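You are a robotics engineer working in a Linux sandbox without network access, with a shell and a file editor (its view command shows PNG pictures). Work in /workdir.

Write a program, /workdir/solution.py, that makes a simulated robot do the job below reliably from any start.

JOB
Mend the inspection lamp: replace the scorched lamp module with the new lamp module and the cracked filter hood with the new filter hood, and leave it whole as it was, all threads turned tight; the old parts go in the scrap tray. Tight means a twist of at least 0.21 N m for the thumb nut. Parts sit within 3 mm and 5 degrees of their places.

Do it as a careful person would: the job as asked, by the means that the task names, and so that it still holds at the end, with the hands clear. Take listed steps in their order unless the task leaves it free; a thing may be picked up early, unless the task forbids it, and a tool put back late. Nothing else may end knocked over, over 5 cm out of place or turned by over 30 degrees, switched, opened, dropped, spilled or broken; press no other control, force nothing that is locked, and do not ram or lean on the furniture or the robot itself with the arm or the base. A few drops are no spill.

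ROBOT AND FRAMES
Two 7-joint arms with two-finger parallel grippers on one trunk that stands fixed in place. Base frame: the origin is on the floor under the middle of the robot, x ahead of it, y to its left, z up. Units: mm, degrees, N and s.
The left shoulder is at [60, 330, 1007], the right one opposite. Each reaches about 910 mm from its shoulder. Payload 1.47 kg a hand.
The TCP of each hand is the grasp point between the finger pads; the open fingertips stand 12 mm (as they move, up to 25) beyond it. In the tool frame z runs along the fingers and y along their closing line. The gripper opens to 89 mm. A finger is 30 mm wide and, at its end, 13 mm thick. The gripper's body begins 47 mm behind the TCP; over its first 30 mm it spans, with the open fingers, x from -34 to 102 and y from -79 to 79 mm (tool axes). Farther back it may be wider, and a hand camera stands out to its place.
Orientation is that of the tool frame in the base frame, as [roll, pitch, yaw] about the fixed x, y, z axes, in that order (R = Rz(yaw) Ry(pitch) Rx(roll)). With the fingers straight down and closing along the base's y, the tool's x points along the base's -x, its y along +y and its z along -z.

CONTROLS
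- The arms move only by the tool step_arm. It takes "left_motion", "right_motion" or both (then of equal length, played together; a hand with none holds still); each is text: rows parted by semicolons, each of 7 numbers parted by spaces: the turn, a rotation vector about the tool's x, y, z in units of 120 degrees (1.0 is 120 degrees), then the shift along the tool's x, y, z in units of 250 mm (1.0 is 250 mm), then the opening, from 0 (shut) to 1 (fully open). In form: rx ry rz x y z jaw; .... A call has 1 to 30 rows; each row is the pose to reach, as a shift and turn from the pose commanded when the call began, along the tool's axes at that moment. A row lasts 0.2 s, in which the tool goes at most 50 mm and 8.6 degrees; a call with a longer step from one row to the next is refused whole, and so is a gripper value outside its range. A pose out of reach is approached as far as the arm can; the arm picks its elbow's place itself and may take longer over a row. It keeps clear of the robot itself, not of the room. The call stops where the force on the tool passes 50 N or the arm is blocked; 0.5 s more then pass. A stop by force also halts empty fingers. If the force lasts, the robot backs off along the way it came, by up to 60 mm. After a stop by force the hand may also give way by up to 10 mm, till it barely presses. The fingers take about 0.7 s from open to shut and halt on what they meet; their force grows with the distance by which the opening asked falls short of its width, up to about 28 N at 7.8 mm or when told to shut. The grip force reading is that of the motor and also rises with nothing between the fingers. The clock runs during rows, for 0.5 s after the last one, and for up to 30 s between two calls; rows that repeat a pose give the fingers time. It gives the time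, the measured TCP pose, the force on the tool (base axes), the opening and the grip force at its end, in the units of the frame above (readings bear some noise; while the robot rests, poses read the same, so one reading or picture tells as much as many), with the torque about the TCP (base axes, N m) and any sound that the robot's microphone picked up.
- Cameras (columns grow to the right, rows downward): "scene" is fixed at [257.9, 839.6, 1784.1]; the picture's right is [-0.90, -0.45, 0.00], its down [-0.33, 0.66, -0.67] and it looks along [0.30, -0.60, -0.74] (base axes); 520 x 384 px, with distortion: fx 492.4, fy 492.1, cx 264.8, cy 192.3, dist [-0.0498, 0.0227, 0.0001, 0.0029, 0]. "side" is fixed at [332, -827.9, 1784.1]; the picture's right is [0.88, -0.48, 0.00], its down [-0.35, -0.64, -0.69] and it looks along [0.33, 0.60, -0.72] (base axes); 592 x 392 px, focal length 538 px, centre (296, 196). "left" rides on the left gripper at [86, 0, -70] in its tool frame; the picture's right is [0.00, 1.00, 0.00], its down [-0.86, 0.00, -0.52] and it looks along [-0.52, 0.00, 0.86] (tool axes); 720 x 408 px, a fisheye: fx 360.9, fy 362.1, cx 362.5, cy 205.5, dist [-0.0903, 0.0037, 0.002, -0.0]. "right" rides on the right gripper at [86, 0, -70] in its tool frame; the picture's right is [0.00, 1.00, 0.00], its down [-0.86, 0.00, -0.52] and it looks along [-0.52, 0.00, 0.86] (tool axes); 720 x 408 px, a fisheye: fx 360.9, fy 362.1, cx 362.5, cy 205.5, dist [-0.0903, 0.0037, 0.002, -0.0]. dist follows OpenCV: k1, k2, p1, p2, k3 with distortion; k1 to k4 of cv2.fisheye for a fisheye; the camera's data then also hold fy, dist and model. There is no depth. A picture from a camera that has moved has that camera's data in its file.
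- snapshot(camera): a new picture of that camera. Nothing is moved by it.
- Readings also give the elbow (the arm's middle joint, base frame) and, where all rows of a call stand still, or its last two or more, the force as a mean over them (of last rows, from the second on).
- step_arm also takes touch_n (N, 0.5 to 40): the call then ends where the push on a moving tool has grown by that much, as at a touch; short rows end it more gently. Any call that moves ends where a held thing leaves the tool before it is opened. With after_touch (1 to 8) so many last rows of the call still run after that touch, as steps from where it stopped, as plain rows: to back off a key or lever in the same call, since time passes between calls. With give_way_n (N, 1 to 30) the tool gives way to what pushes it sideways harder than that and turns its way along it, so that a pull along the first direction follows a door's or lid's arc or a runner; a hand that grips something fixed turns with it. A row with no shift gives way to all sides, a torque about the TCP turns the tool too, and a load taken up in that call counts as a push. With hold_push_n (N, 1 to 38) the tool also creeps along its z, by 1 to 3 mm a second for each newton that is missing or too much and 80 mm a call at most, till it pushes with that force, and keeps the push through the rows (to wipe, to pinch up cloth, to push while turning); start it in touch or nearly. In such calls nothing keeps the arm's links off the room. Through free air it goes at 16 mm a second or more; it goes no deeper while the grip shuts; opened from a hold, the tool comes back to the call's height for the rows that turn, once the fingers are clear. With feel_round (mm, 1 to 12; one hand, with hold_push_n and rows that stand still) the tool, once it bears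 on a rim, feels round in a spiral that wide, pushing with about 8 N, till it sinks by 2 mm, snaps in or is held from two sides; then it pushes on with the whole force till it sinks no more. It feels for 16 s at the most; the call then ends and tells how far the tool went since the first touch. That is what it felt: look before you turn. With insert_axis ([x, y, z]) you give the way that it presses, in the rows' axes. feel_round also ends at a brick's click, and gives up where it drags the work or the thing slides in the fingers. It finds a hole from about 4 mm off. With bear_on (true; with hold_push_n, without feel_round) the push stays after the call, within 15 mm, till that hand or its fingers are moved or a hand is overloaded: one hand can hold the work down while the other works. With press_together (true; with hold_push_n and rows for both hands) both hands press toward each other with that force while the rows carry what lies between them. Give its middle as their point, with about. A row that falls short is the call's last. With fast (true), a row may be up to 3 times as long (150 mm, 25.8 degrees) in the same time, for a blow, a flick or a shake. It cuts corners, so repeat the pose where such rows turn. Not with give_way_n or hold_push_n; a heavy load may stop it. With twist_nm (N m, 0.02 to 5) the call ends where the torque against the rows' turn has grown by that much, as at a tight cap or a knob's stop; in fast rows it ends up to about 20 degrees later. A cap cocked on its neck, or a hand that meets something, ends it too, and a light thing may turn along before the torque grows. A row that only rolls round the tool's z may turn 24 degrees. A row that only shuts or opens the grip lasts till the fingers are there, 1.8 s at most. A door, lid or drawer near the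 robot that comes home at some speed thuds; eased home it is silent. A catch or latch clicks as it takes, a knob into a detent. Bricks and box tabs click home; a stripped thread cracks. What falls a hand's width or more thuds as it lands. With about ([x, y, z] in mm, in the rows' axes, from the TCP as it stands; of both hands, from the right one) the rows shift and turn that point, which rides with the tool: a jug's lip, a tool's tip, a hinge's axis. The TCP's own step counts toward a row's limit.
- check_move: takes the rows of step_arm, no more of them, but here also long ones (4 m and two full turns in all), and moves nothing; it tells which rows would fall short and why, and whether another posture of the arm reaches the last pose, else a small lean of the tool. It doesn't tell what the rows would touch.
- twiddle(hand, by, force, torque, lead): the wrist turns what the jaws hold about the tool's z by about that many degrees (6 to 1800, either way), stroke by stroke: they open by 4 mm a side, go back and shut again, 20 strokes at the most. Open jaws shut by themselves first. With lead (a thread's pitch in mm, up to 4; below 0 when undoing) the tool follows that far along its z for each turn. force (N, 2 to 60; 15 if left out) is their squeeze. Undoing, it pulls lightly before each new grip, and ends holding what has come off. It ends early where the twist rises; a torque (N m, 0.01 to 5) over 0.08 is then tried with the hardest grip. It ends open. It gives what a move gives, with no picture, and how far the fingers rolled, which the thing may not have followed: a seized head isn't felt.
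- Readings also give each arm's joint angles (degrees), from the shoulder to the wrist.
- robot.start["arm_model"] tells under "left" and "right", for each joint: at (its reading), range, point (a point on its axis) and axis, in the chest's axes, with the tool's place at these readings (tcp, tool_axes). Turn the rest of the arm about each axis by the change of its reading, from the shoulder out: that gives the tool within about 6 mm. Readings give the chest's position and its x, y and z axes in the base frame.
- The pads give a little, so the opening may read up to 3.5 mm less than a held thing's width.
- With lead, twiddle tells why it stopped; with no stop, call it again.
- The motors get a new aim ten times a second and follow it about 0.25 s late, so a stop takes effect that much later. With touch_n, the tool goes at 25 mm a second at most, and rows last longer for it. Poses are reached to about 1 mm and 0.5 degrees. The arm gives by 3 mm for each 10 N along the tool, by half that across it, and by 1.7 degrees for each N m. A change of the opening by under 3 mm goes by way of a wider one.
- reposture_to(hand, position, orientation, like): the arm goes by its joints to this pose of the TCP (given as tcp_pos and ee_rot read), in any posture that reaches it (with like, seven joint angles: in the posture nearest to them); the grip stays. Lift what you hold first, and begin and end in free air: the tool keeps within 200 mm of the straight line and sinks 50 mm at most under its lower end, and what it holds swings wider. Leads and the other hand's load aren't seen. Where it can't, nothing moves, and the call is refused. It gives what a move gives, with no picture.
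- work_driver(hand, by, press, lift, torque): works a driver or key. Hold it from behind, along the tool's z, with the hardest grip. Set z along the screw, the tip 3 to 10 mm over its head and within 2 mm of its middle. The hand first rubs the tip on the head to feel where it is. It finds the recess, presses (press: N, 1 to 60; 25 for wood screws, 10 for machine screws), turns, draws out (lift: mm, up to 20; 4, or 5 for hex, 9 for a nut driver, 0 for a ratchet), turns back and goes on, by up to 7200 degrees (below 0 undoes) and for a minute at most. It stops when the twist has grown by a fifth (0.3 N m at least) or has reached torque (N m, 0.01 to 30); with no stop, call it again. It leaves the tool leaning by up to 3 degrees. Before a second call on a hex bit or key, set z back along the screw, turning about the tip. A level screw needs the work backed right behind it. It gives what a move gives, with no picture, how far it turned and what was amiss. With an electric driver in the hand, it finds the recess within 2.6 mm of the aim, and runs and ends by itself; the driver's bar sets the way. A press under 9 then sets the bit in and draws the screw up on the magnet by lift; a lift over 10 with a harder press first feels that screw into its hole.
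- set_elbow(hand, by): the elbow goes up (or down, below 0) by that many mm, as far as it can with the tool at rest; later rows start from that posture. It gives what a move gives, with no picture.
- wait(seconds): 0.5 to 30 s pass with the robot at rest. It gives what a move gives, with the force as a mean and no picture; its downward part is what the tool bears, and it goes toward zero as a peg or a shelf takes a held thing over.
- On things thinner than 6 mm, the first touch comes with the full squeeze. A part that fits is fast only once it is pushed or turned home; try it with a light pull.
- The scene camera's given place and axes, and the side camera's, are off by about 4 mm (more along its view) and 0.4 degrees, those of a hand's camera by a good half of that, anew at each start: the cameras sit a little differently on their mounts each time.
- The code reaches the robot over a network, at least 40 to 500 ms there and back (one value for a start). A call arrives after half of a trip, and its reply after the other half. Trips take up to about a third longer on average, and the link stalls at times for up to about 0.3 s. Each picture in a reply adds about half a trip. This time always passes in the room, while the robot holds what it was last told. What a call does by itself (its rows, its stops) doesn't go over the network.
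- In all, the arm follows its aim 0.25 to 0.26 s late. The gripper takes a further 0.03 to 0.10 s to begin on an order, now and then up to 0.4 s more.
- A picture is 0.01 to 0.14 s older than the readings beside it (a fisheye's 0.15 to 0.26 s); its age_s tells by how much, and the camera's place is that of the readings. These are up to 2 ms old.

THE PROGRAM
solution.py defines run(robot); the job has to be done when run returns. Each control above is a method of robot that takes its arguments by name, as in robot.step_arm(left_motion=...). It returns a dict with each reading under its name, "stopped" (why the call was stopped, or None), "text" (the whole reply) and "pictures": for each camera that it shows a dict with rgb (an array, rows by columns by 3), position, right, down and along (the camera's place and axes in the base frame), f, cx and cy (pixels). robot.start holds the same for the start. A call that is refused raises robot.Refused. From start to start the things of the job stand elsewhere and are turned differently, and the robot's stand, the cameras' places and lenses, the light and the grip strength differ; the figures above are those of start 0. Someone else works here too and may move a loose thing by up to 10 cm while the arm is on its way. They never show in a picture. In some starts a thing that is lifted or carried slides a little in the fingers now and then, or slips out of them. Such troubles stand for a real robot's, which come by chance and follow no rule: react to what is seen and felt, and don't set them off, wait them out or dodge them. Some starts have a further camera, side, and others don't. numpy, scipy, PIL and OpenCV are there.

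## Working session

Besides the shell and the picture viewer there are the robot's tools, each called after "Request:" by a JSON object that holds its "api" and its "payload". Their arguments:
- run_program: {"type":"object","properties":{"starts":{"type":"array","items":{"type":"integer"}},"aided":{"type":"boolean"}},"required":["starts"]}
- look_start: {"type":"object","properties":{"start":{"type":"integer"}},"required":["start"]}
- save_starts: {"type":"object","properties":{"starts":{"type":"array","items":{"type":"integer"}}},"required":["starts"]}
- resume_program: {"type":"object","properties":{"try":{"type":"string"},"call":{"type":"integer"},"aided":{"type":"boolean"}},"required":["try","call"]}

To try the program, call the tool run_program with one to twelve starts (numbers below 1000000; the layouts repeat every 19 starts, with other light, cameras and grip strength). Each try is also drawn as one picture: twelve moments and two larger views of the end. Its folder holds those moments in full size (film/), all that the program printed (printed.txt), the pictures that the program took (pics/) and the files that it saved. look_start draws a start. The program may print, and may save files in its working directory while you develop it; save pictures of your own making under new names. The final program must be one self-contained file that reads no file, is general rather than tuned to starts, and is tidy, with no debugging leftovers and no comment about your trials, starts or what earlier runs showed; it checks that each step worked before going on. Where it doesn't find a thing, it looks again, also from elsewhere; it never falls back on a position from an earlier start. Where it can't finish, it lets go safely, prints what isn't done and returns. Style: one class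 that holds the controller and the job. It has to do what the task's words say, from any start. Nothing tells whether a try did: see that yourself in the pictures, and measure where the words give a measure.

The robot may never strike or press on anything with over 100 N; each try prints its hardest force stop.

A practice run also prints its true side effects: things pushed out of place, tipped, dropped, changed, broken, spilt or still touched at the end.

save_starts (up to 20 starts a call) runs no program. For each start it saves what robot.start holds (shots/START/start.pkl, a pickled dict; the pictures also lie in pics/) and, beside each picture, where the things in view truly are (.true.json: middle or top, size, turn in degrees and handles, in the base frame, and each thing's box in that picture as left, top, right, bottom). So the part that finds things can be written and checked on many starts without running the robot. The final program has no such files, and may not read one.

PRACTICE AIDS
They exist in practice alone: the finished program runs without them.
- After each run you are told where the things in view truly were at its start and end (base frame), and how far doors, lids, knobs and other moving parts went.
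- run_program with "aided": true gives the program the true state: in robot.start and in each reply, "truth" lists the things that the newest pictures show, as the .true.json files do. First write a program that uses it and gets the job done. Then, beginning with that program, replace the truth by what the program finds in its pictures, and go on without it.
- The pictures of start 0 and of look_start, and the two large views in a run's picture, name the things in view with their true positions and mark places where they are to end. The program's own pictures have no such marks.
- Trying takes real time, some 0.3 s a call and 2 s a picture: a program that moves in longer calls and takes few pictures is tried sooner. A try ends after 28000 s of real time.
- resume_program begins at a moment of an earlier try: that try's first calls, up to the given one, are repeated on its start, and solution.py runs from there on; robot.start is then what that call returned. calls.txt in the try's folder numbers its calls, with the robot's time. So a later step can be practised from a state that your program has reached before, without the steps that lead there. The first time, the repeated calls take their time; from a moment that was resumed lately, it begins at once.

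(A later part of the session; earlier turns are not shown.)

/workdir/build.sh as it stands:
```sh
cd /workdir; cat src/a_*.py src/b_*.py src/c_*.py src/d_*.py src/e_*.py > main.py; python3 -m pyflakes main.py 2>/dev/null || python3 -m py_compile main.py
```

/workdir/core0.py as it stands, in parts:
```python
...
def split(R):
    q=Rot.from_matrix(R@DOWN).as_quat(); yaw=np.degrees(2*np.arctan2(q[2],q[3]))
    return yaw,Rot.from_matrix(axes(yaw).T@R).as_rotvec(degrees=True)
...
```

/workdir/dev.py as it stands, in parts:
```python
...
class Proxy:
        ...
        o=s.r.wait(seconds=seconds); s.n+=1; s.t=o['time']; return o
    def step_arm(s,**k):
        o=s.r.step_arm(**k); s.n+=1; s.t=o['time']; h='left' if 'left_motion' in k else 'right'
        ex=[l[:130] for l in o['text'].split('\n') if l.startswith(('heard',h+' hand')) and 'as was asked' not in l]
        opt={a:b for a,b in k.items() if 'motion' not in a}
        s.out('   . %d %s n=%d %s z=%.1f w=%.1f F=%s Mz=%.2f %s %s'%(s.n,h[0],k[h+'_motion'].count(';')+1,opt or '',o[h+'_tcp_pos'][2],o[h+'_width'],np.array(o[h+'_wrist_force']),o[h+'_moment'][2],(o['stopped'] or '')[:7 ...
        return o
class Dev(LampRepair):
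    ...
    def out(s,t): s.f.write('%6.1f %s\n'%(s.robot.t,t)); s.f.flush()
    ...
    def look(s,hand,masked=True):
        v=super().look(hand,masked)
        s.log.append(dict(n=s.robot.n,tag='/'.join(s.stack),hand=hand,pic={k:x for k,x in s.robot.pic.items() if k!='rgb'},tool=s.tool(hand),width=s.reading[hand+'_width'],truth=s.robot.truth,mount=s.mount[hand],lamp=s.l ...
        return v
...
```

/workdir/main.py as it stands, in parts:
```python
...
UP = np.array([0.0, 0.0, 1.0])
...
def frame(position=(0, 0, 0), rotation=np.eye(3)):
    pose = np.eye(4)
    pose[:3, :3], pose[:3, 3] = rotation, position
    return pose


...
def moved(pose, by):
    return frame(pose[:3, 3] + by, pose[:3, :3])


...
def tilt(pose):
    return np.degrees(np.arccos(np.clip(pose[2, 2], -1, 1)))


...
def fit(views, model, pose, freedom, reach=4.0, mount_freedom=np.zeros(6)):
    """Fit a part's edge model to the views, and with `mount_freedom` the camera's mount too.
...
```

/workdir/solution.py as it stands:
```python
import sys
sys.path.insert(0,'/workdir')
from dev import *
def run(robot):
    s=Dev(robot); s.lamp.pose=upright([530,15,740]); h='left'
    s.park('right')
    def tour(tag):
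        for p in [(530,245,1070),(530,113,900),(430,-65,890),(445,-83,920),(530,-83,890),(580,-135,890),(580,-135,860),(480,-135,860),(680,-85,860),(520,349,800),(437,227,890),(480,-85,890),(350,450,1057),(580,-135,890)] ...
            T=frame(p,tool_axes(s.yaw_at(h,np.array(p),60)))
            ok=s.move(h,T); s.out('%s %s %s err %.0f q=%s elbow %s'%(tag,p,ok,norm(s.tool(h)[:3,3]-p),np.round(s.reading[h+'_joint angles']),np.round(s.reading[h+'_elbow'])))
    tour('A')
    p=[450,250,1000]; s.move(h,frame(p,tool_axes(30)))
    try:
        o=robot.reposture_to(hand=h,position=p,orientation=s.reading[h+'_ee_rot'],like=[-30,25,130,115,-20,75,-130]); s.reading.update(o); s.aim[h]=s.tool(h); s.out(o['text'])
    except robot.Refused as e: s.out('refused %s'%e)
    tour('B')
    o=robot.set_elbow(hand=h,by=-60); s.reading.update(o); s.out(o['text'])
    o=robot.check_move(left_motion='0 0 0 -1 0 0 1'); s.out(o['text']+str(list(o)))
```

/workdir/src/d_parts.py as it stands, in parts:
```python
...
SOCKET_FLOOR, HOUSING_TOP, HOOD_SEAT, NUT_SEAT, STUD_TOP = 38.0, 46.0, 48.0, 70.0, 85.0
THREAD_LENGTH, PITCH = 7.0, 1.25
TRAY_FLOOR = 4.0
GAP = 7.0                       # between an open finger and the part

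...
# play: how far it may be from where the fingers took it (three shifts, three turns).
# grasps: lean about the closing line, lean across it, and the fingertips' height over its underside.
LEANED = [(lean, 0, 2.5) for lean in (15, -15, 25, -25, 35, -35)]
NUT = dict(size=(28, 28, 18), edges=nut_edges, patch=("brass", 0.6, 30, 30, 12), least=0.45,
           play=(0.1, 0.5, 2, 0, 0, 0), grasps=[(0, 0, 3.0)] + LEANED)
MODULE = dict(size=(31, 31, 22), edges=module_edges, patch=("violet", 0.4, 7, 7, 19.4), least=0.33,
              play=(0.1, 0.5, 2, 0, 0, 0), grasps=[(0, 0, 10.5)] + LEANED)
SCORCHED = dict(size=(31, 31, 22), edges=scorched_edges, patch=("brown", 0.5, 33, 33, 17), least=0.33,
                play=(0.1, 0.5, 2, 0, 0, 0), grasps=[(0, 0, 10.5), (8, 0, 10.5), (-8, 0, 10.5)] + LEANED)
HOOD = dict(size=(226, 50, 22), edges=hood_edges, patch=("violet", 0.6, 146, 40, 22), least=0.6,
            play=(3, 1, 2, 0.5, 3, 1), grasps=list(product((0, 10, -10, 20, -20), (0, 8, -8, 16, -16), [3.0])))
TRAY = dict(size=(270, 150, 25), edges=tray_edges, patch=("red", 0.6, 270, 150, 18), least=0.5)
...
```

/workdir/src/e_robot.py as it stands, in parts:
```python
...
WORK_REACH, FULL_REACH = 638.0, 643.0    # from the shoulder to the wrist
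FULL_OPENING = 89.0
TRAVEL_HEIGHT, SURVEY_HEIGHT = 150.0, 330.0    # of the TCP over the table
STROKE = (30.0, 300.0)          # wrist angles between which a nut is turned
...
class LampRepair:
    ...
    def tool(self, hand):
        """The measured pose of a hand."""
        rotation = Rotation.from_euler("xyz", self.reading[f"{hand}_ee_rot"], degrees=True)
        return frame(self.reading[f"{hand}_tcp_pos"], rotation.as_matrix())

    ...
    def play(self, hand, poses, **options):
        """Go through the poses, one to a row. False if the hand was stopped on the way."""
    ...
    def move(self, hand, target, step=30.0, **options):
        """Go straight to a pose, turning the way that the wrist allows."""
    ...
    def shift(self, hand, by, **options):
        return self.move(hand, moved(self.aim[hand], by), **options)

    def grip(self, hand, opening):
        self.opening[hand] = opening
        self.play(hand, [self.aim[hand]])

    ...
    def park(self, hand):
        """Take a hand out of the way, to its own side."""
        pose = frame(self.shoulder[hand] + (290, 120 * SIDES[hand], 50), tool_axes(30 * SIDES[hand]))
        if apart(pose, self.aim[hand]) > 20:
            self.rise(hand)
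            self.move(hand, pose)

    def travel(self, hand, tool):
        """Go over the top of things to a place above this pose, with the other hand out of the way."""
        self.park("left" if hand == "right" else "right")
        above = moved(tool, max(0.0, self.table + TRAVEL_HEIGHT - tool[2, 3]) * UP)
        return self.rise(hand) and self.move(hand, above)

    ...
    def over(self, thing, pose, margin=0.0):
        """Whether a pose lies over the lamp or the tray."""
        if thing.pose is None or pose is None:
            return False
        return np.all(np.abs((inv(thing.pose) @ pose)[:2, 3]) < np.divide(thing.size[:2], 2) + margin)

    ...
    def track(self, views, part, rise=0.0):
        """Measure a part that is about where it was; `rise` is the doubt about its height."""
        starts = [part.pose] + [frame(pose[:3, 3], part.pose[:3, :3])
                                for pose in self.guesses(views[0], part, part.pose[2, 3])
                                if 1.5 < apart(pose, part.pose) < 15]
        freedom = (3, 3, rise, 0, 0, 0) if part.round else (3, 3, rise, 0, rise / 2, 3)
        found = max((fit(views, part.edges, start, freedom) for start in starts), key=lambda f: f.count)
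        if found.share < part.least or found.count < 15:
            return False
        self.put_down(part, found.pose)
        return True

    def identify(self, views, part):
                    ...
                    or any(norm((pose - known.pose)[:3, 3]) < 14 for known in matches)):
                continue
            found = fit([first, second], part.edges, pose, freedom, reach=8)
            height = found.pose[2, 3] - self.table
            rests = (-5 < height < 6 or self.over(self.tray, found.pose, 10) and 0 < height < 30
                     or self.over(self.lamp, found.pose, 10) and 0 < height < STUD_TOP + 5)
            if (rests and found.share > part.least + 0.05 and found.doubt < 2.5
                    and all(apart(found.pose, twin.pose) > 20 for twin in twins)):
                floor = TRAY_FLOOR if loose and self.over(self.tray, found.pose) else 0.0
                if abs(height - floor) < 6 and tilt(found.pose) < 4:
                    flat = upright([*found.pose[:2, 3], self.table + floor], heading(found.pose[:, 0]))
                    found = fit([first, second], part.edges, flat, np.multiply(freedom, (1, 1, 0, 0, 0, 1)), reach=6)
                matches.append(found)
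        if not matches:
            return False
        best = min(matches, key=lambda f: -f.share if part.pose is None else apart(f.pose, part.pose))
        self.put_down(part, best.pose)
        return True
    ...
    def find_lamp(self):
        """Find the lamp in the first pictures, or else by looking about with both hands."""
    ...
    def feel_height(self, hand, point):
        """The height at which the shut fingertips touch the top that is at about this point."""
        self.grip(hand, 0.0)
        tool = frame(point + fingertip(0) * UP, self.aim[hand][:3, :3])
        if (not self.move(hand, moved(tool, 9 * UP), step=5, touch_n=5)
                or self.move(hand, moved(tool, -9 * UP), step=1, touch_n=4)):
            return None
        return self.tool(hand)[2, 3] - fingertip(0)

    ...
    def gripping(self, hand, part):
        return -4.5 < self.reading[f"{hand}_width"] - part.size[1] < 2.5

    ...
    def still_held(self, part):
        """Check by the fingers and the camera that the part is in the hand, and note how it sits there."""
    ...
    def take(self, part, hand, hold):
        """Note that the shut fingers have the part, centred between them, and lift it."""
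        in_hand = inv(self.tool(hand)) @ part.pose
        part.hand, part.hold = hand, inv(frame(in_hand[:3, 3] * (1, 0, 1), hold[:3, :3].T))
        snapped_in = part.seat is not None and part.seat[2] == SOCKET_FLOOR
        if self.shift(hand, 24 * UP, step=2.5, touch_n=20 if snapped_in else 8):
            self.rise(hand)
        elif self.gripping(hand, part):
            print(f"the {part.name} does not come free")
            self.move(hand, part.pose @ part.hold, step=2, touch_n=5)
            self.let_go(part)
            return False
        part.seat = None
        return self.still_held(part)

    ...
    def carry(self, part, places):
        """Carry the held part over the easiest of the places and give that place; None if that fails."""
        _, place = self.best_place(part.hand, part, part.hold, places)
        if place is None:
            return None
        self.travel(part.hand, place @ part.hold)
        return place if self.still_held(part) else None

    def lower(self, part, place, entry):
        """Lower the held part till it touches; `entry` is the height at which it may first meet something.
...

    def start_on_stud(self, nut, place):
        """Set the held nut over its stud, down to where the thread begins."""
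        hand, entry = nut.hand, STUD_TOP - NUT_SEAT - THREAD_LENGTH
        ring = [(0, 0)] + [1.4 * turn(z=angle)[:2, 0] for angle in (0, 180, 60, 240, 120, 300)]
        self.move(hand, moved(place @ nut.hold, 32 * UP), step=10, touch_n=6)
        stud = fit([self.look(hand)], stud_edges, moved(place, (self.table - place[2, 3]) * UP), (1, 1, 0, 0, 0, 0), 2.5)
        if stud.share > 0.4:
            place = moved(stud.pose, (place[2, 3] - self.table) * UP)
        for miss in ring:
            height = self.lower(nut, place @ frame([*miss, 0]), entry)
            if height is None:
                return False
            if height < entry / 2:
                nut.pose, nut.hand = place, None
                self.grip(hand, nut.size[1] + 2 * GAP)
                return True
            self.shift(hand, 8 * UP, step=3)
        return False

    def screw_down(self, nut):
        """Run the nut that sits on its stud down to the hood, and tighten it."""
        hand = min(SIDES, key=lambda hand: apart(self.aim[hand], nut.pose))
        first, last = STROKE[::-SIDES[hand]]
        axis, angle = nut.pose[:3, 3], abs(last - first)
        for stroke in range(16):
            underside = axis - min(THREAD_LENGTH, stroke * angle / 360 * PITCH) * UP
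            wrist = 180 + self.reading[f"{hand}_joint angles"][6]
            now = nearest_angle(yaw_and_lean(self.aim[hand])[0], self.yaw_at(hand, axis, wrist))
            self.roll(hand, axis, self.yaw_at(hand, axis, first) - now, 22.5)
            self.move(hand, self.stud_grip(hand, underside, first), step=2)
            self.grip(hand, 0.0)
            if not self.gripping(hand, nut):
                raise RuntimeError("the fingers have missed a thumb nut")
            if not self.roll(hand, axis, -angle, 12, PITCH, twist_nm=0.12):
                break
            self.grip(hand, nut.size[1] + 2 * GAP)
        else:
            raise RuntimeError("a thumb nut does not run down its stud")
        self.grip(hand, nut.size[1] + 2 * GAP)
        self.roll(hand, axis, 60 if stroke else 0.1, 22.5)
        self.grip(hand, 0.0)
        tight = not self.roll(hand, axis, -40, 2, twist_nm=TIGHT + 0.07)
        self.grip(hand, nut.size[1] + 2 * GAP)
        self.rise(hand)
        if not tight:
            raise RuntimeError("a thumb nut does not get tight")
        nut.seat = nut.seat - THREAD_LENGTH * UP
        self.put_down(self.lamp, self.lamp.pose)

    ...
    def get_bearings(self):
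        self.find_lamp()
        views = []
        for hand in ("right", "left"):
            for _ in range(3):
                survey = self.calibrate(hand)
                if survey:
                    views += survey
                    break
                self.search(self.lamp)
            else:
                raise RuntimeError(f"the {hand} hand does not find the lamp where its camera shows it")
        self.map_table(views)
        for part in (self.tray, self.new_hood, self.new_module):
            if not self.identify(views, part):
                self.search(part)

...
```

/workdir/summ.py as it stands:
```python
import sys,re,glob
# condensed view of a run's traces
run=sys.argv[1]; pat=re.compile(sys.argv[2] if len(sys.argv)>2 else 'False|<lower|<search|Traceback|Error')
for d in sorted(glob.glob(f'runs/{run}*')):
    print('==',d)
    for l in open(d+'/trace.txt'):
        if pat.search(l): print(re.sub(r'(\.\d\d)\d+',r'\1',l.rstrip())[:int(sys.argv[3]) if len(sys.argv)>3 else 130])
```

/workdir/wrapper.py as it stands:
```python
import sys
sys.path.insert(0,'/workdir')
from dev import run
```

View /workdir/v/sides.png

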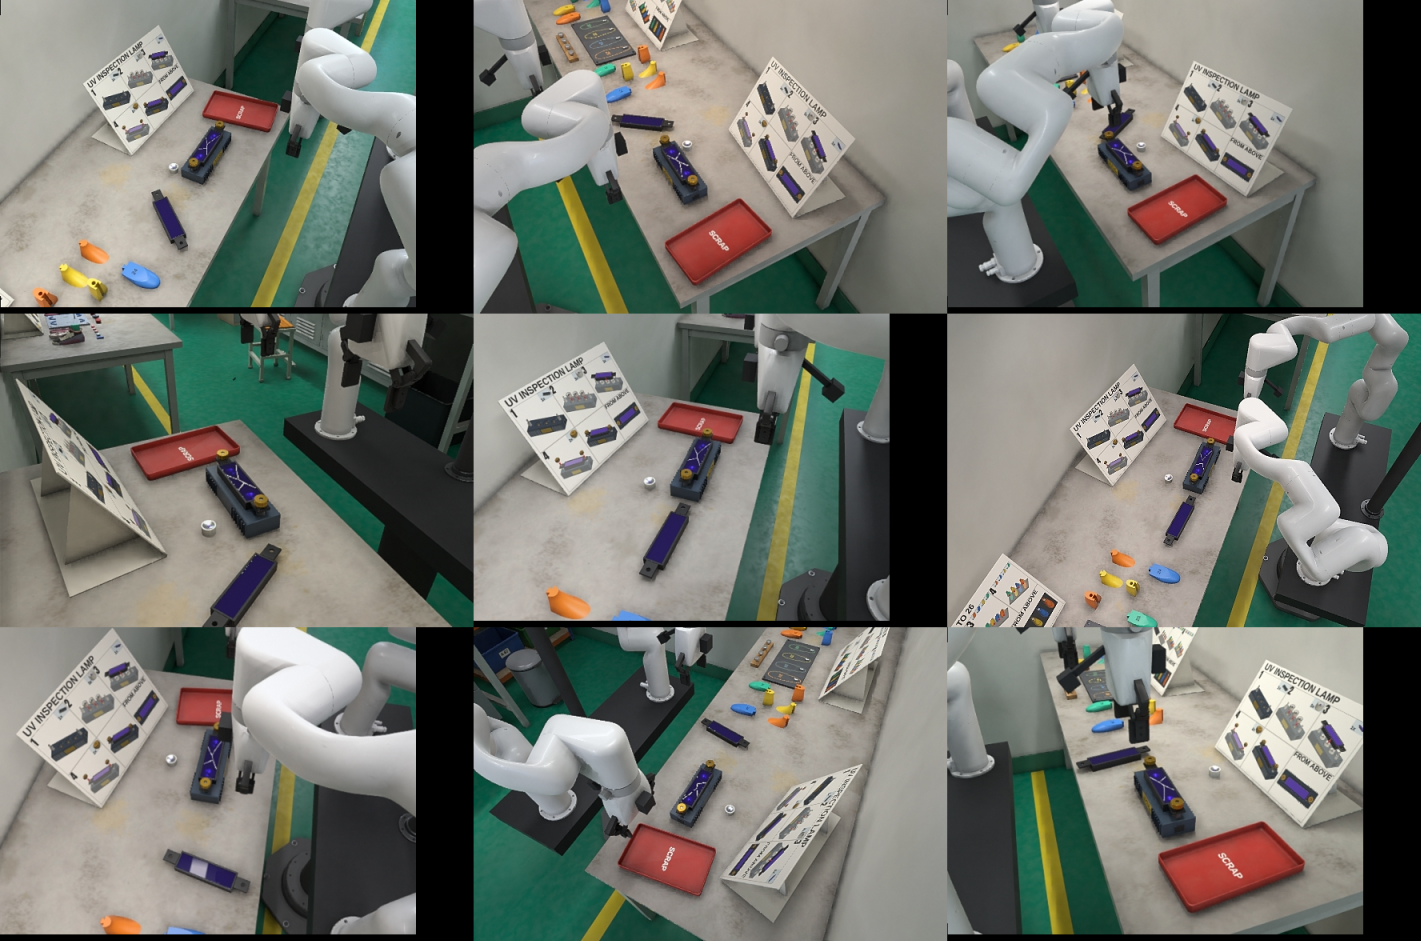

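```bash
cd /workdir && python3 - <<'E'
s=open('src/e_robot.py').read()
def rep(a,b,cnt=1):
    global s
    assert s.count(a)>=1,a
    s=s.replace(a,b) if cnt==0 else s.replace(a,b,cnt)
rep('''FULL_OPENING = 89.0
''','''ELBOW_OUT = [-105, 60, 135, 125, -40, 100, -80]    # a posture from which the arm can cross the body
FULL_OPENING = 89.0
''')
rep('''        """Take a hand out of the way, to its own side."""''','''        """Take a hand out of the way, to its own side, with the elbow out."""''')
rep('''            self.move(hand, pose)

    def travel''','''            self.move(hand, pose)
        if np.abs(np.subtract(self.reading[f"{hand}_joint angles"], ELBOW_OUT)).max() > 45:
            self.reading.update(self.robot.reposture_to(hand=hand, position=self.reading[f"{hand}_tcp_pos"],
                                                        orientation=self.reading[f"{hand}_ee_rot"], like=ELBOW_OUT))
            self.aim[hand] = self.tool(hand)

    def travel''')
rep('''        self.find_lamp()
        views = []
''','''        self.find_lamp()
        self.park("right")
        views = []
''')
rep('''        if (not self.move(hand, moved(tool, 9 * UP), step=5, touch_n=5)
                or self.move(hand, moved(tool, -9 * UP), step=1, touch_n=4)):
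            return None
''','''        self.move(hand, moved(tool, 20 * UP), step=5, touch_n=5)
        if self.move(hand, moved(tool, -16 * UP), step=2, touch_n=4):
            return None
        self.shift(hand, 3 * UP)
        self.shift(hand, -6 * UP, step=0.6, touch_n=4)
''')
rep('''        if found.share < part.least or found.count < 15:''','''        if found.share < part.least or found.count < 15 or found.doubt > 1.5:''')
rep('''        snapped_in = part.seat is not None and part.seat[2] == SOCKET_FLOOR
        if self.shift(hand, 24 * UP, step=2.5, touch_n=20 if snapped_in else 8):''','''        if self.shift(hand, 24 * UP, step=2.5, touch_n=part.pull):''')
rep('''        self.travel(part.hand, place @ part.hold)
        return place if self.still_held(part) else None
''','''        arrived = self.travel(part.hand, place @ part.hold)
        return place if self.still_held(part) and arrived else None
''')
a=s.index('    def start_on_stud('); b=s.index('    def screw_down(')
s=s[:a]+'''    def start_on_stud(self, nut, place):
        """Set the held nut over its stud, down to where the thread begins."""
        hand, entry = nut.hand, STUD_TOP - NUT_SEAT - THREAD_LENGTH
        self.move(hand, moved(place @ nut.hold, 32 * UP), step=10, touch_n=6)
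        stud = fit([self.look(hand)], stud_edges, moved(place, (self.table - place[2, 3]) * UP), (1, 1, 0, 0, 0, 0), 2.5)
        if stud.share > 0.4:
            place = moved(stud.pose, (place[2, 3] - self.table) * UP)
        for miss in [(0, 0), (0, 0), (1.5, 0), (-1.5, 0), (0, 1.5), (0, -1.5)]:
            height = self.lower(nut, place @ frame([*miss, 0]), entry)
            if height is None:
                return False
            if 3 < height < entry + 3:
                self.play(hand, [self.aim[hand]] * 5, hold_push_n=8, feel_round=3)
            pose = self.tool(hand) @ inv(nut.hold)
            if pose[2, 3] - place[2, 3] < 3 and self.gripping(hand, nut):
                nut.pose, nut.hand = frame([*pose[:2, 3], place[2, 3]], place[:3, :3]), None
                self.grip(hand, nut.size[1] + 2 * GAP)
                return True
            self.shift(hand, 8 * UP, step=3)
        return False

'''+s[b:]
rep('''                floor = TRAY_FLOOR if loose and self.over(self.tray, found.pose) else 0.0
                if abs(height - floor) < 6 and tilt(found.pose) < 4:''','''                floors = ([TRAY_FLOOR] if loose and self.over(self.tray, found.pose) else
                          LAMP_LEVELS if loose and self.over(self.lamp, found.pose) else [0.0])
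                floor = min(floors, key=lambda level: abs(level - height))
                if abs(height - floor) < 6 and tilt(found.pose) < 4:''')
open('src/e_robot.py','w').write(s)
d=open('src/d_parts.py').read()
d=d.replace('''TRAY_FLOOR = 4.0
''','''LAMP_LEVELS = (SOCKET_FLOOR, HOUSING_TOP, HOOD_SEAT, NUT_SEAT, NUT_SEAT + THREAD_LENGTH)
TRAY_FLOOR = 4.0
''')
d=d.replace("# grasps: lean","# pull: the force (N) that lifting it may take.\n# grasps: lean")
d=d.replace("play=(0.1, 0.5, 2, 0, 0, 0), grasps=[(0, 0, 3.0)]","play=(0.1, 0.5, 2, 0, 0, 0), pull=8, grasps=[(0, 0, 3.0)]")
d=d.replace("play=(0.1, 0.5, 2, 0, 0, 0), grasps=[(0, 0, 10.5)","play=(0.1, 0.5, 2, 0, 0, 0), pull=18, grasps=[(0, 0, 10.5)")
d=d.replace("0.5, 3, 1), grasps","0.5, 3, 1), pull=8, grasps").replace("146, 40, 22), least=0.6","146, 40, 22), least=0.45")
open('src/d_parts.py','w').write(d)
d=open('dev.py').read()
d=d.replace("""    def step_arm(s,**k):""","""    def reposture_to(s,**k):
        o=s.r.reposture_to(**k); s.n+=1; s.t=o['time']; s.out('   . %d reposture %s %s'%(s.n,k['hand'],o[k['hand']+'_joint angles'])); return o
    def step_arm(s,**k):""")
d=d.replace("(o['stopped'] or '')[:70]","(o['stopped'] or '')[:70 if 'twist_nm' not in k and 'feel_round' not in k else 400]")
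open('dev.py','w').write(d)
E
bash build.sh; cp wrapper.py solution.py
```

```text
(no output)
```

Request:
{"api": "run_program", "payload": {"starts": [1,2,3,4,5,6,8,9,11,12,13,14], "aided": true}}

```text
start 1: the program ran to its end; ended at 885 s after 503 calls; force stops 0; side effects: none; picture: runs/023_start1/film.png
truly, at the start (base frame, mm): filter hood middle [666.0, 180.0, 751.0], turned 14.0 degrees; lamp module middle [560.0, 24.0, 751.0], turned -129.0 degrees; thumb nut middle [580.0, -37.0, 819.0], turned -90.0 degrees; thumb nut middle [580.0, -233.0, 819.0], turned -90.0 degrees; cracked filter hood middle [580.0, -135.0, 799.0], turned -90.0 degrees; tray top [601.0, -406.0, 744.0], turned -80.0 degrees; blue last forepart middle [546.0, 345.0, 751.0], turned -180.0 degrees; lamp housing middle [580.0, -135.0, 782.0], turned -90.0 degrees; scrap tray middle [601.0, -406.0, 752.0], turned -80.0 degrees
truly, at the end (base frame, mm): filter hood middle [576.0, -135.0, 799.0], turned 92.0 degrees; lamp module middle [575.0, -135.0, 789.0], turned -111.0 degrees; thumb nut middle [571.0, -37.0, 819.0], turned 133.0 degrees; thumb nut middle [579.0, -233.0, 819.0], turned 145.0 degrees; scorched lamp module middle [606.0, -443.0, 755.0], turned -110.0 degrees; cracked filter hood middle [598.0, -388.0, 755.0], turned -170.0 degrees; tray top [601.0, -406.0, 744.0], turned -80.0 degrees; green last forepart middle [552.0, 520.0, 751.0], turned -180.0 degrees; blue last forepart middle [546.0, 345.0, 751.0], turned -180.0 degrees; yellow last heel middle [629.0, 435.0, 774.0], turned -180.0 degrees; scrap tray middle [601.0, -406.0, 752.0], turned -80.0 degrees
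felt right 827.58 seen 820.23
felt left 827.48 seen 825.67
the lamp is mended
time 884.6

start 2: the program ran to its end; ended at 996 s after 532 calls; force stops 0; side effects: none; picture: runs/023_start2/film.png
truly, at the start (base frame, mm): filter hood middle [581.0, 97.0, 751.0], turned -148.0 degrees; lamp module middle [583.0, -77.0, 751.0], turned 39.0 degrees; thumb nut middle [480.0, -37.0, 819.0], turned -90.0 degrees; thumb nut middle [480.0, -233.0, 819.0], turned -90.0 degrees; cracked filter hood middle [480.0, -135.0, 799.0], turned -90.0 degrees; tray top [523.0, -393.0, 744.0], turned -86.0 degrees; lamp housing middle [480.0, -135.0, 782.0], turned -90.0 degrees; scrap tray middle [523.0, -393.0, 752.0], turned -86.0 degrees; blue last forepart middle [446.0, 345.0, 751.0], turned -180.0 degrees
truly, at the end (base frame, mm): filter hood middle [479.0, -135.0, 799.0], turned -91.0 degrees; lamp module middle [480.0, -136.0, 789.0], turned -6.0 degrees; thumb nut middle [480.0, -38.0, 819.0], turned 133.0 degrees; thumb nut middle [479.0, -234.0, 819.0], turned 144.0 degrees; scorched lamp module middle [525.0, -431.0, 755.0], turned -116.0 degrees; cracked filter hood middle [523.0, -377.0, 755.0], turned -176.0 degrees; tray top [523.0, -393.0, 744.0], turned -86.0 degrees; green last forepart middle [452.0, 520.0, 751.0], turned -180.0 degrees; yellow last heel middle [529.0, 435.0, 774.0], turned -180.0 degrees; blue last forepart middle [446.0, 345.0, 751.0], turned -180.0 degrees; scrap tray middle [523.0, -393.0, 752.0], turned -86.0 degrees; yellow instep block middle [609.0, 430.0, 763.0], turned -180.0 degrees; orange instep block middle [605.0, 345.0, 763.0], turned -180.0 degrees; pin block middle [370.0, 765.0, 749.0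], turned -90.0 degrees; lamp housing middle [480.0, -136.0, 782.0], turned -91.0 degrees
felt right 827.38 seen 825.71
felt left 827.58 seen 827.83
the lamp is mended
time 996.0

start 3: the program ran to its end; ended at 926 s after 535 calls; force stops 0; side effects: none; picture: runs/023_start3/film.png
truly, at the start (base frame, mm): filter hood middle [521.0, 349.0, 751.0], turned 6.0 degrees; lamp module middle [432.0, 0.0, 751.0], turned -176.0 degrees; thumb nut middle [530.0, 113.0, 819.0], turned -90.0 degrees; thumb nut middle [530.0, -83.0, 819.0], turned -90.0 degrees; cracked filter hood middle [530.0, 15.0, 799.0], turned -90.0 degrees; tray top [552.0, -243.0, 744.0], turned -76.0 degrees; lamp housing middle [530.0, 15.0, 782.0], turned -90.0 degrees; scrap tray middle [552.0, -243.0, 752.0], turned -76.0 degrees; blue last forepart middle [496.0, 495.0, 751.0], turned -180.0 degrees
truly, at the end (base frame, mm): filter hood middle [529.0, 14.0, 799.0], turned -90.0 degrees; lamp module middle [530.0, 14.0, 789.0], turned -130.0 degrees; thumb nut middle [529.0, 112.0, 819.0], turned 89.0 degrees; thumb nut middle [530.0, -84.0, 819.0], turned 176.0 degrees; scorched lamp module middle [483.0, -219.0, 755.0], turned -106.0 degrees; cracked filter hood middle [556.0, -258.0, 755.0], turned -166.0 degrees; tray top [552.0, -243.0, 744.0], turned -76.0 degrees; blue last forepart middle [496.0, 495.0, 751.0], turned -180.0 degrees; yellow last heel middle [579.0, 585.0, 774.0], turned -180.0 degrees; green last forepart middle [501.0, 670.0, 751.0], turned -180.0 degrees; scrap tray middle [552.0, -243.0, 752.0], turned -76.0 degrees; orange instep block middle [655.0, 495.0, 763.0], turned -180.0 degrees
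felt right 827.48 seen 825.56
felt left 827.68 seen 829.68
the thumb nut is not where it was
the lamp is mended
time 926.2

start 4: the program ran to its end; ended at 944 s after 536 calls; force stops 0; side effects: none; picture: runs/023_start4/film.png
truly, at the start (base frame, mm): filter hood middle [591.0, 325.0, 751.0], turned -6.0 degrees; lamp module middle [737.0, 132.0, 751.0], turned -85.0 degrees; thumb nut middle [630.0, 113.0, 819.0], turned -90.0 degrees; thumb nut middle [630.0, -83.0, 819.0], turned -90.0 degrees; cracked filter hood middle [630.0, 15.0, 799.0], turned -90.0 degrees; tray top [680.0, -254.0, 744.0], turned -90.0 degrees; lamp housing middle [630.0, 15.0, 782.0], turned -90.0 degrees; scrap tray middle [680.0, -254.0, 752.0], turned -90.0 degrees; blue last forepart middle [596.0, 495.0, 751.0], turned -180.0 degrees
truly, at the end (base frame, mm): filter hood middle [631.0, 15.0, 799.0], turned -90.0 degrees; lamp module middle [631.0, 15.0, 789.0], turned -70.0 degrees; thumb nut middle [630.0, 113.0, 819.0], turned -62.0 degrees; thumb nut middle [631.0, -83.0, 819.0], turned 132.0 degrees; scorched lamp module middle [680.0, -214.0, 755.0], turned -120.0 degrees; cracked filter hood middle [680.0, -270.0, 755.0], turned -180.0 degrees; tray top [680.0, -254.0, 744.0], turned -90.0 degrees; blue last forepart middle [596.0, 495.0, 751.0], turned -180.0 degrees
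felt right 827.48 seen 830.42
felt left 827.38 seen 822.27
the lamp is mended
time 944.3

start 5: the program ran to its end; ended at 1036 s after 560 calls; force stops 0; side effects: none; picture: runs/023_start5/film.png
truly, at the start (base frame, mm): filter hood middle [574.0, 324.0, 751.0], turned -94.0 degrees; lamp module middle [690.0, 161.0, 751.0], turned -2.0 degrees; thumb nut middle [580.0, 163.0, 819.0], turned -90.0 degrees; thumb nut middle [580.0, -33.0, 819.0], turned -90.0 degrees; cracked filter hood middle [580.0, 65.0, 799.0], turned -90.0 degrees; tray top [644.0, -181.0, 744.0], turned -92.0 degrees; lamp housing middle [580.0, 65.0, 782.0], turned -90.0 degrees; scrap tray middle [644.0, -181.0, 752.0], turned -92.0 degrees
truly, at the end (base frame, mm): filter hood middle [579.0, 67.0, 799.0], turned -90.0 degrees; lamp module middle [579.0, 67.0, 789.0], turned 15.0 degrees; thumb nut middle [579.0, 165.0, 819.0], turned 145.0 degrees; thumb nut middle [580.0, -31.0, 819.0], turned 163.0 degrees; scorched lamp module middle [642.0, -217.0, 755.0], turned -122.0 degrees; cracked filter hood middle [644.0, -165.0, 755.0], turned -2.0 degrees; tray top [644.0, -181.0, 744.0], turned -92.0 degrees; blue last forepart middle [546.0, 545.0, 751.0], turned -180.0 degrees; yellow last heel middle [629.0, 635.0, 774.0], turned -180.0 degrees
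felt right 827.38 seen 826.43
felt left 827.58 seen 825.67
the new hood has slipped out of the left hand
the lamp is mended
time 1036.2

start 6: the program ran to its end; ended at 1048 s after 501 calls; force stops 0; side effects: none; picture: runs/023_start6/film.png
truly, at the start (base frame, mm): filter hood middle [644.0, 123.0, 751.0], turned 6.0 degrees; lamp module middle [513.0, 224.0, 751.0], turned -140.0 degrees; thumb nut middle [630.0, 13.0, 819.0], turned -90.0 degrees; thumb nut middle [630.0, -183.0, 819.0], turned -90.0 degrees; cracked filter hood middle [630.0, -85.0, 799.0], turned -90.0 degrees; tray top [645.0, -355.0, 744.0], turned -92.0 degrees; lamp housing middle [630.0, -85.0, 782.0], turned -90.0 degrees; blue last forepart middle [596.0, 395.0, 751.0], turned -180.0 degrees; scrap tray middle [645.0, -355.0, 752.0], turned -92.0 degrees
truly, at the end (base frame, mm): filter hood middle [631.0, -85.0, 799.0], turned 90.0 degrees; lamp module middle [631.0, -85.0, 789.0], turned -124.0 degrees; thumb nut middle [630.0, 13.0, 819.0], turned -95.0 degrees; thumb nut middle [631.0, -183.0, 819.0], turned 118.0 degrees; scorched lamp module middle [644.0, -392.0, 755.0], turned -122.0 degrees; cracked filter hood middle [646.0, -339.0, 755.0], turned 178.0 degrees; tray top [645.0, -355.0, 744.0], turned -92.0 degrees; blue last forepart middle [596.0, 395.0, 751.0], turned -180.0 degrees; green last forepart middle [602.0, 570.0, 751.0], turned -180.0 degrees; yellow last heel middle [679.0, 485.0, 774.0], turned -180.0 degrees; scrap tray middle [645.0, -355.0, 752.0], turned -92.0 degrees
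felt right 827.38 seen 830.59
felt left 827.38 seen 827.44
the lamp is mended
time 1047.3

start 8: the program ran to its end; ended at 550 s after 345 calls; force stops 0; side effects: none; picture: runs/023_start8/film.png
truly, at the start (base frame, mm): filter hood middle [437.0, 227.0, 751.0], turned -11.0 degrees; lamp module middle [605.0, -85.0, 751.0], turned 65.0 degrees; thumb nut middle [480.0, 13.0, 819.0], turned -90.0 degrees; thumb nut middle [480.0, -183.0, 819.0], turned -90.0 degrees; cracked filter hood middle [480.0, -85.0, 799.0], turned -90.0 degrees; tray top [505.0, -323.0, 744.0], turned -82.0 degrees; scrap tray middle [505.0, -323.0, 752.0], turned -82.0 degrees; lamp housing middle [480.0, -85.0, 782.0], turned -90.0 degrees; lamp leaflet middle [812.0, -120.0, 873.0], turned -102.0 degrees; blue last forepart middle [446.0, 395.0, 751.0], turned -180.0 degrees
truly, at the end (base frame, mm): filter hood middle [480.0, -85.0, 799.0], turned -90.0 degrees; lamp module middle [480.0, -85.0, 789.0], turned 35.0 degrees; thumb nut middle [398.0, -63.0, 749.0], turned -88.0 degrees; thumb nut middle [382.0, -185.0, 749.0], turned 165.0 degrees; scorched lamp module middle [509.0, -361.0, 755.0], turned -113.0 degrees; cracked filter hood middle [503.0, -307.0, 755.0], turned -173.0 degrees; tray top [505.0, -323.0, 744.0], turned -82.0 degrees; scrap tray middle [505.0, -323.0, 752.0], turned -82.0 degrees; lamp housing middle [480.0, -85.0, 782.0], turned -90.0 degrees
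felt right 827.48 seen 828.76
felt left 827.38 seen 833.02
the thumb nut is not where it was
~^^^^^^^^^^
  File "/workdir/main.py", line 935, in fetch
    if not (self.close_on(hand, part, grasp(part, lean, side_lean, tip_height))
            ~~~~~~~~~~~~~^^^^^^^^^^^^^^^^^^^^^^^^^^^^^^^^^^^^^^^^^^^^^^^^^^^^^^
  File "/workdir/dev.py", line 45, in g
    try: r=f(s,*a,**k)
           ~^^^^^^^^^^
  File "/workdir/main.py", line 906, in close_on
    self.search(part)
    ~~~~~~~~~~~^^^^^^
  File "/workdir/dev.py", line 45, in g
    try: r=f(s,*a,**k)
           ~^^^^^^^^^^
  File "/workdir/main.py", line 706, in search
    if self.identify(views, part):
       ~~~~~~~~~~~~~^^^^^^^^^^^^^
  File "/workdir/dev.py", line 45, in g
    try: r=f(s,*a,**k)
           ~^^^^^^^^^^
  File "/workdir/main.py", line 662, in identify
    loose = part in self.parts
            ^^^^^^^^^^^^^^^^^^
ValueError: The truth value of an array with more than one element is ambiguous. Use a.any() or a.all()

time 549.9

start 9: the program ran to its end; ended at 944 s after 504 calls; force stops 0; side effects: none; picture: runs/023_start9/film.png
truly, at the start (base frame, mm): filter hood middle [648.0, 262.0, 751.0], turned 111.0 degrees; lamp module middle [443.0, 111.0, 751.0], turned -23.0 degrees; thumb nut middle [530.0, 63.0, 819.0], turned -90.0 degrees; thumb nut middle [530.0, -133.0, 819.0], turned -90.0 degrees; cracked filter hood middle [530.0, -35.0, 799.0], turned -90.0 degrees; tray top [526.0, -290.0, 744.0], turned -98.0 degrees; lamp housing middle [530.0, -35.0, 782.0], turned -90.0 degrees; scrap tray middle [526.0, -290.0, 752.0], turned -98.0 degrees
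truly, at the end (base frame, mm): filter hood middle [530.0, -34.0, 799.0], turned 90.0 degrees; lamp module middle [529.0, -34.0, 789.0], turned -68.0 degrees; thumb nut middle [529.0, 64.0, 819.0], turned -80.0 degrees; thumb nut middle [530.0, -132.0, 819.0], turned 149.0 degrees; scorched lamp module middle [521.0, -327.0, 755.0], turned -129.0 degrees; cracked filter hood middle [528.0, -274.0, 755.0], turned -8.0 degrees; tray top [526.0, -290.0, 744.0], turned -98.0 degrees; blue last forepart middle [496.0, 445.0, 751.0], turned -180.0 degrees; yellow last heel middle [579.0, 535.0, 774.0], turned -180.0 degrees; green last forepart middle [501.0, 620.0, 751.0], turned -180.0 degrees; scrap tray middle [526.0, -290.0, 752.0], turned -98.0 degrees; orange instep block middle [655.0, 445.0, 763.0], turned -180.0 degrees
felt right 827.48 seen 825.78
felt left 827.48 seen 824.24
the lamp is mended
time 943.6

start 11: the program ran to its end; ended at 664 s after 375 calls; force stops 0; side effects: none; picture: runs/023_start11/film.png
truly, at the start (base frame, mm): filter hood middle [482.0, 167.0, 751.0], turned -16.0 degrees; lamp module middle [648.0, -126.0, 751.0], turned -123.0 degrees; thumb nut middle [530.0, 63.0, 819.0], turned -90.0 degrees; thumb nut middle [530.0, -133.0, 819.0], turned -90.0 degrees; cracked filter hood middle [530.0, -35.0, 799.0], turned -90.0 degrees; tray top [538.0, -285.0, 744.0], turned -76.0 degrees; scrap tray middle [538.0, -285.0, 752.0], turned -76.0 degrees; lamp housing middle [530.0, -35.0, 782.0], turned -90.0 degrees; blue last forepart middle [496.0, 445.0, 751.0], turned -180.0 degrees
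truly, at the end (base frame, mm): filter hood middle [530.0, -35.0, 799.0], turned -90.0 degrees; lamp module middle [529.0, -35.0, 789.0], turned -137.0 degrees; thumb nut middle [396.0, -26.0, 749.0], turned -76.0 degrees; thumb nut middle [430.0, -135.0, 749.0], turned 165.0 degrees; scorched lamp module middle [470.0, -259.0, 755.0], turned -106.0 degrees; cracked filter hood middle [543.0, -300.0, 755.0], turned -166.0 degrees; tray top [538.0, -285.0, 744.0], turned -76.0 degrees; lamp housing middle [529.0, -35.0, 782.0], turned -90.0 degrees; scrap tray middle [538.0, -285.0, 752.0], turned -76.0 degrees
felt right 827.48 seen 829.02
felt left 827.28 seen 822.74
the thumb nut is not where it was
~^^^^^^^^^^
  File "/workdir/main.py", line 935, in fetch
    if not (self.close_on(hand, part, grasp(part, lean, side_lean, tip_height))
            ~~~~~~~~~~~~~^^^^^^^^^^^^^^^^^^^^^^^^^^^^^^^^^^^^^^^^^^^^^^^^^^^^^^
  File "/workdir/dev.py", line 45, in g
    try: r=f(s,*a,**k)
           ~^^^^^^^^^^
  File "/workdir/main.py", line 906, in close_on
    self.search(part)
    ~~~~~~~~~~~^^^^^^
  File "/workdir/dev.py", line 45, in g
    try: r=f(s,*a,**k)
           ~^^^^^^^^^^
  File "/workdir/main.py", line 706, in search
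    if self.identify(views, part):
       ~~~~~~~~~~~~~^^^^^^^^^^^^^
  File "/workdir/dev.py", line 45, in g
    try: r=f(s,*a,**k)
           ~^^^^^^^^^^
  File "/workdir/main.py", line 662, in identify
    loose = part in self.parts
            ^^^^^^^^^^^^^^^^^^
ValueError: The truth value of an array with more than one element is ambiguous. Use a.any() or a.all()

time 663.0

start 12: the program ran to its end; ended at 986 s after 536 calls; force stops 0; side effects: none; picture: runs/023_start12/film.png
truly, at the start (base frame, mm): filter hood middle [659.0, 194.0, 751.0], turned -171.0 degrees; lamp module middle [732.0, -3.0, 751.0], turned 153.0 degrees; thumb nut middle [630.0, 63.0, 819.0], turned -90.0 degrees; thumb nut middle [630.0, -133.0, 819.0], turned -90.0 degrees; cracked filter hood middle [630.0, -35.0, 799.0], turned -90.0 degrees; tray top [671.0, -285.0, 744.0], turned -84.0 degrees; lamp housing middle [630.0, -35.0, 782.0], turned -90.0 degrees; scrap tray middle [671.0, -285.0, 752.0], turned -84.0 degrees; blue last forepart middle [596.0, 445.0, 751.0], turned -180.0 degrees
truly, at the end (base frame, mm): filter hood middle [629.0, -35.0, 799.0], turned -90.0 degrees; lamp module middle [629.0, -35.0, 789.0], turned -14.0 degrees; thumb nut middle [629.0, 63.0, 819.0], turned -78.0 degrees; thumb nut middle [629.0, -133.0, 819.0], turned 118.0 degrees; scorched lamp module middle [728.0, -240.0, 755.0], turned -115.0 degrees; cracked filter hood middle [673.0, -299.0, 755.0], turned -174.0 degrees; tray top [671.0, -285.0, 744.0], turned -84.0 degrees; blue last forepart middle [596.0, 445.0, 751.0], turned -180.0 degrees; green last forepart middle [601.0, 620.0, 751.0], turned -180.0 degrees; yellow last heel middle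 [679.0, 535.0, 774.0], turned -180.0 degrees
felt right 827.38 seen 823.61
felt left 827.58 seen 828.32
the lamp is mended
time 986.2

start 13: the program ran to its end; ended at 961 s after 534 calls; force stops 0; side effects: none; picture: runs/023_start13/film.png
truly, at the start (base frame, mm): filter hood middle [467.0, 220.0, 751.0], turned 8.0 degrees; lamp module middle [718.0, 56.0, 751.0], turned -166.0 degrees; thumb nut middle [530.0, 63.0, 819.0], turned -90.0 degrees; thumb nut middle [530.0, -133.0, 819.0], turned -90.0 degrees; cracked filter hood middle [530.0, -35.0, 799.0], turned -90.0 degrees; tray top [597.0, -274.0, 744.0], turned -85.0 degrees; lamp housing middle [530.0, -35.0, 782.0], turned -90.0 degrees; scrap tray middle [597.0, -274.0, 752.0], turned -85.0 degrees
truly, at the end (base frame, mm): filter hood middle [530.0, -38.0, 799.0], turned -90.0 degrees; lamp module middle [530.0, -37.0, 789.0], turned 134.0 degrees; thumb nut middle [529.0, 61.0, 819.0], turned -92.0 degrees; thumb nut middle [530.0, -135.0, 819.0], turned 149.0 degrees; scorched lamp module middle [624.0, -233.0, 755.0], turned -116.0 degrees; cracked filter hood middle [598.0, -291.0, 755.0], turned -175.0 degrees; tray top [597.0, -274.0, 744.0], turned -85.0 degrees; blue last forepart middle [496.0, 445.0, 751.0], turned -180.0 degrees; yellow last heel middle [579.0, 535.0, 774.0], turned -180.0 degrees; scrap tray middle [597.0, -274.0, 752.0], turned -85.0 degrees; orange instep block middle [655.0, 445.0, 763.0], turned -180.0 degrees
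felt right 827.38 seen 830.89
felt left 827.58 seen 823.27
the lamp is mended
time 961.2

start 14: the program ran to its end; ended at 1038 s after 530 calls; force stops 0; side effects: none; picture: runs/023_start14/film.png
truly, at the start (base frame, mm): filter hood middle [706.0, 308.0, 751.0], turned -15.0 degrees; lamp module middle [513.0, 86.0, 751.0], turned -61.0 degrees; thumb nut middle [630.0, 163.0, 819.0], turned -90.0 degrees; thumb nut middle [630.0, -33.0, 819.0], turned -90.0 degrees; cracked filter hood middle [630.0, 65.0, 799.0], turned -90.0 degrees; tray top [626.0, -181.0, 744.0], turned -101.0 degrees; scrap tray middle [626.0, -181.0, 752.0], turned -101.0 degrees; lamp housing middle [630.0, 65.0, 782.0], turned -90.0 degrees
truly, at the end (base frame, mm): filter hood middle [629.0, 64.0, 799.0], turned -90.0 degrees; lamp module middle [630.0, 65.0, 789.0], turned -31.0 degrees; thumb nut middle [629.0, 163.0, 819.0], turned -89.0 degrees; thumb nut middle [630.0, -33.0, 819.0], turned 133.0 degrees; scorched lamp module middle [620.0, -219.0, 755.0], turned -127.0 degrees; cracked filter hood middle [629.0, -165.0, 755.0], turned -11.0 degrees; tray top [626.0, -181.0, 744.0], turned -101.0 degrees; blue last forepart middle [596.0, 545.0, 751.0], turned -180.0 degrees
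felt right 827.48 seen 827.64
felt left 827.58 seen 829.08
the new hood is not where it was
the lamp is mended
time 1037.5
```

```bash
cd /workdir && python3 - <<'E'
import glob,re,numpy as np
for d in sorted(glob.glob('runs/023*')):
    t=open(d+'/trace.txt').read()
    Q=np.array([list(map(int,m.split())) for m in re.findall(r'q=\[([^\]]*)\]',t)])[8:]
    print(d[9:],Q.min(0),Q.max(0),'oor',t.count('out of reach'),'repost',t.count('reposture'))
E
python3 summ.py 023 'feel_round' 330 | sed 's/{.hold_push_n.: //; s/stopped in row 5 (.* hand)://; s/q=.*//' | cut -c1-250 | head -50
```

```text
start1 [-123  -33   -2   44  -78   48 -172] [ 19  85 138 132  -1 124 144] oor 0 repost 4
start11 [-113  -33   -5   68  -73   45 -169] [ 14  76 135 142  -1 114 138] oor 0 repost 3
start12 [-120  -33   -5   56  -79   54 -170] [  8  82 137 132   4 121 175] oor 0 repost 4
start13 [-123  -33   -7   52  -81   49 -175] [ 35  79 136 133  -2 119 175] oor 0 repost 4
start14 [-134   25    1   31  -79   52 -172] [ 15  80 137 129  -1 119 175] oor 0 repost 4
start2 [-133  -36  -24   65  -83   36 -166] [ 16  87 139 153  12 127 148] oor 0 repost 4
start3 [-128  -33  -10   72  -70   33 -176] [ 45  76 135 141   2 115 137] oor 0 repost 6
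start4 [-130   34    2   37  -77   55 -174] [ 19  81 137 129  -1 120 175] oor 0 repost 4
start5 [-129  -33    0   67  -78   52 -173] [ 25  76 136 132   2 116 176] oor 0 repost 5
start6 [-123   33   27   34  -81   54 -167] [ 19  83 137 127 -18 122 149] oor 0 repost 3
start8 [-106  -32    2   60  -85   35 -173] [ 23  88 140 147  18 127 154] oor 0 repost 3
start9 [-121  -33   -7   65  -72   48 -174] [ 37  73 135 147  -2 112 176] oor 0 repost 4
== runs/023_start1
 496.5    . 294 r n=5 15, 'feel_round': 4} z=812.7 w=32.0 F=[0.9 0.3 0.9] Mz=-0.03  it sank and bears again, or is held from two sides; the commanded pose is now the measured one ['heard: snap'] 
 618.4    . 366 r n=5 8, 'feel_round': 3} z=844.1 w=28.0 F=[-4.7 -3.4  8. ] Mz=0.01   
 771.2    . 450 r n=5 8, 'feel_round': 3} z=845.3 w=28.4 F=[ 0.4 -0.4  1.4] Mz=0.03  it sank and bears again, or is held from two sides; the commanded pose is now the measured one  
== runs/023_start11
 579.6    . 324 r n=5 15, 'feel_round': 4} z=813.3 w=32.0 F=[-1.3 -0.5  0.7] Mz=0.00  it sank and bears again, or is held from two sides; the commanded pose is now the measured one ['heard: snap'] 
== runs/023_start12
 869.2    . 483 r n=5 8, 'feel_round': 3} z=844.5 w=27.9 F=[ 2.9  0.5 -0.6] Mz=0.03  it sank and bears again, or is held from two sides; the commanded pose is now the measured one  
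== runs/023_start13
 569.6    . 326 r n=5 15, 'feel_round': 4} z=813.8 w=32.0 F=[-0.1  1.6 -0.8] Mz=0.01  it sank and bears again, or is held from two sides; the commanded pose is now the measured one ['heard: snap'] 
 831.1    . 481 l n=5 8, 'feel_round': 3} z=845.2 w=28.2 F=[0.6 0.2 1.3] Mz=-0.01  it sank and bears again, or is held from two sides; the commanded pose is now the measured one  
== runs/023_start14
 569.3    . 297 l n=5 15, 'feel_round': 4} z=813.7 w=31.7 F=[ 0.5 -0.6  0.7] Mz=-0.05  it sank and bears again, or is held from two sides; the commanded pose is now the measured one ['heard: snap'] 
 917.1    . 478 r n=5 8, 'feel_round': 3} z=843.7 w=28.0 F=[ 1.8  1.4 -0.1] Mz=0.03  it sank and bears again, or is held from two sides; the commanded pose is now the measured one  
== runs/023_start2
 598.6    . 324 r n=5 15, 'feel_round': 4} z=813.1 w=31.9 F=[ 0.1  0.3 -0.6] Mz=-0.05  it sank and bears again, or is held from two sides; the commanded pose is now the measured one ['heard: snap'] 
 717.2    . 396 r n=5 8, 'feel_round': 3} z=845.1 w=28.0 F=[-0.8 -0.5 -0.4] Mz=-0.02  it sank and bears again, or is held from two sides; the commanded pose is now the measured one  
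== runs/023_start3
 631.9    . 382 r n=5 8, 'feel_round': 3} z=842.5 w=28.1 F=[1.2 0.5 0.6] Mz=0.00  it sank and bears again, or is held from two sides; the commanded pose is now the measured one  
 812.5    . 482 r n=5 8, 'feel_round': 3} z=845.4 w=29.1 F=[ 0.5 -0.5  0.5] Mz=-0.01  it sank and bears again, or is held from two sides; the commanded pose is now the measured one  
== runs/023_start4
 830.1    . 483 r n=5 8, 'feel_round': 3} z=844.0 w=28.0 F=[-0.8 -0.4  0.2] Mz=0.00  it sank and bears again, or is held from two sides; the commanded pose is now the measured one  
== runs/023_start5
 602.9    . 333 l n=5 15, 'feel_round': 4} z=812.8 w=31.6 F=[-0.3  0.2  0.8] Mz=0.00  it sank and bears again, or is held from two sides; the commanded pose is now the measured one ['heard: snap'] 
== runs/023_start6
 609.9    . 294 l n=5 15, 'feel_round': 4} z=812.7 w=31.9 F=[-0.1 -1.   0.4] Mz=0.02  it sank and bears again, or is held from two sides; the commanded pose is now the measured one ['heard: snap'] 
 737.1    . 365 r n=5 8, 'feel_round': 3} z=845.1 w=28.5 F=[ 1.2  0.9 -0.1] Mz=-0.01  it sank and bears again, or is held from two sides; the commanded pose is now the measured one  
== runs/023_start8
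 478.5    . 294 r n=5 15, 'feel_round': 4} z=813.1 w=31.8 F=[ 0.4 -0.1  0.2] Mz=-0.03  it sank and bears again, or is held from two sides; the commanded pose is now the measured one ['heard: snap'] 
== runs/023_start9
```

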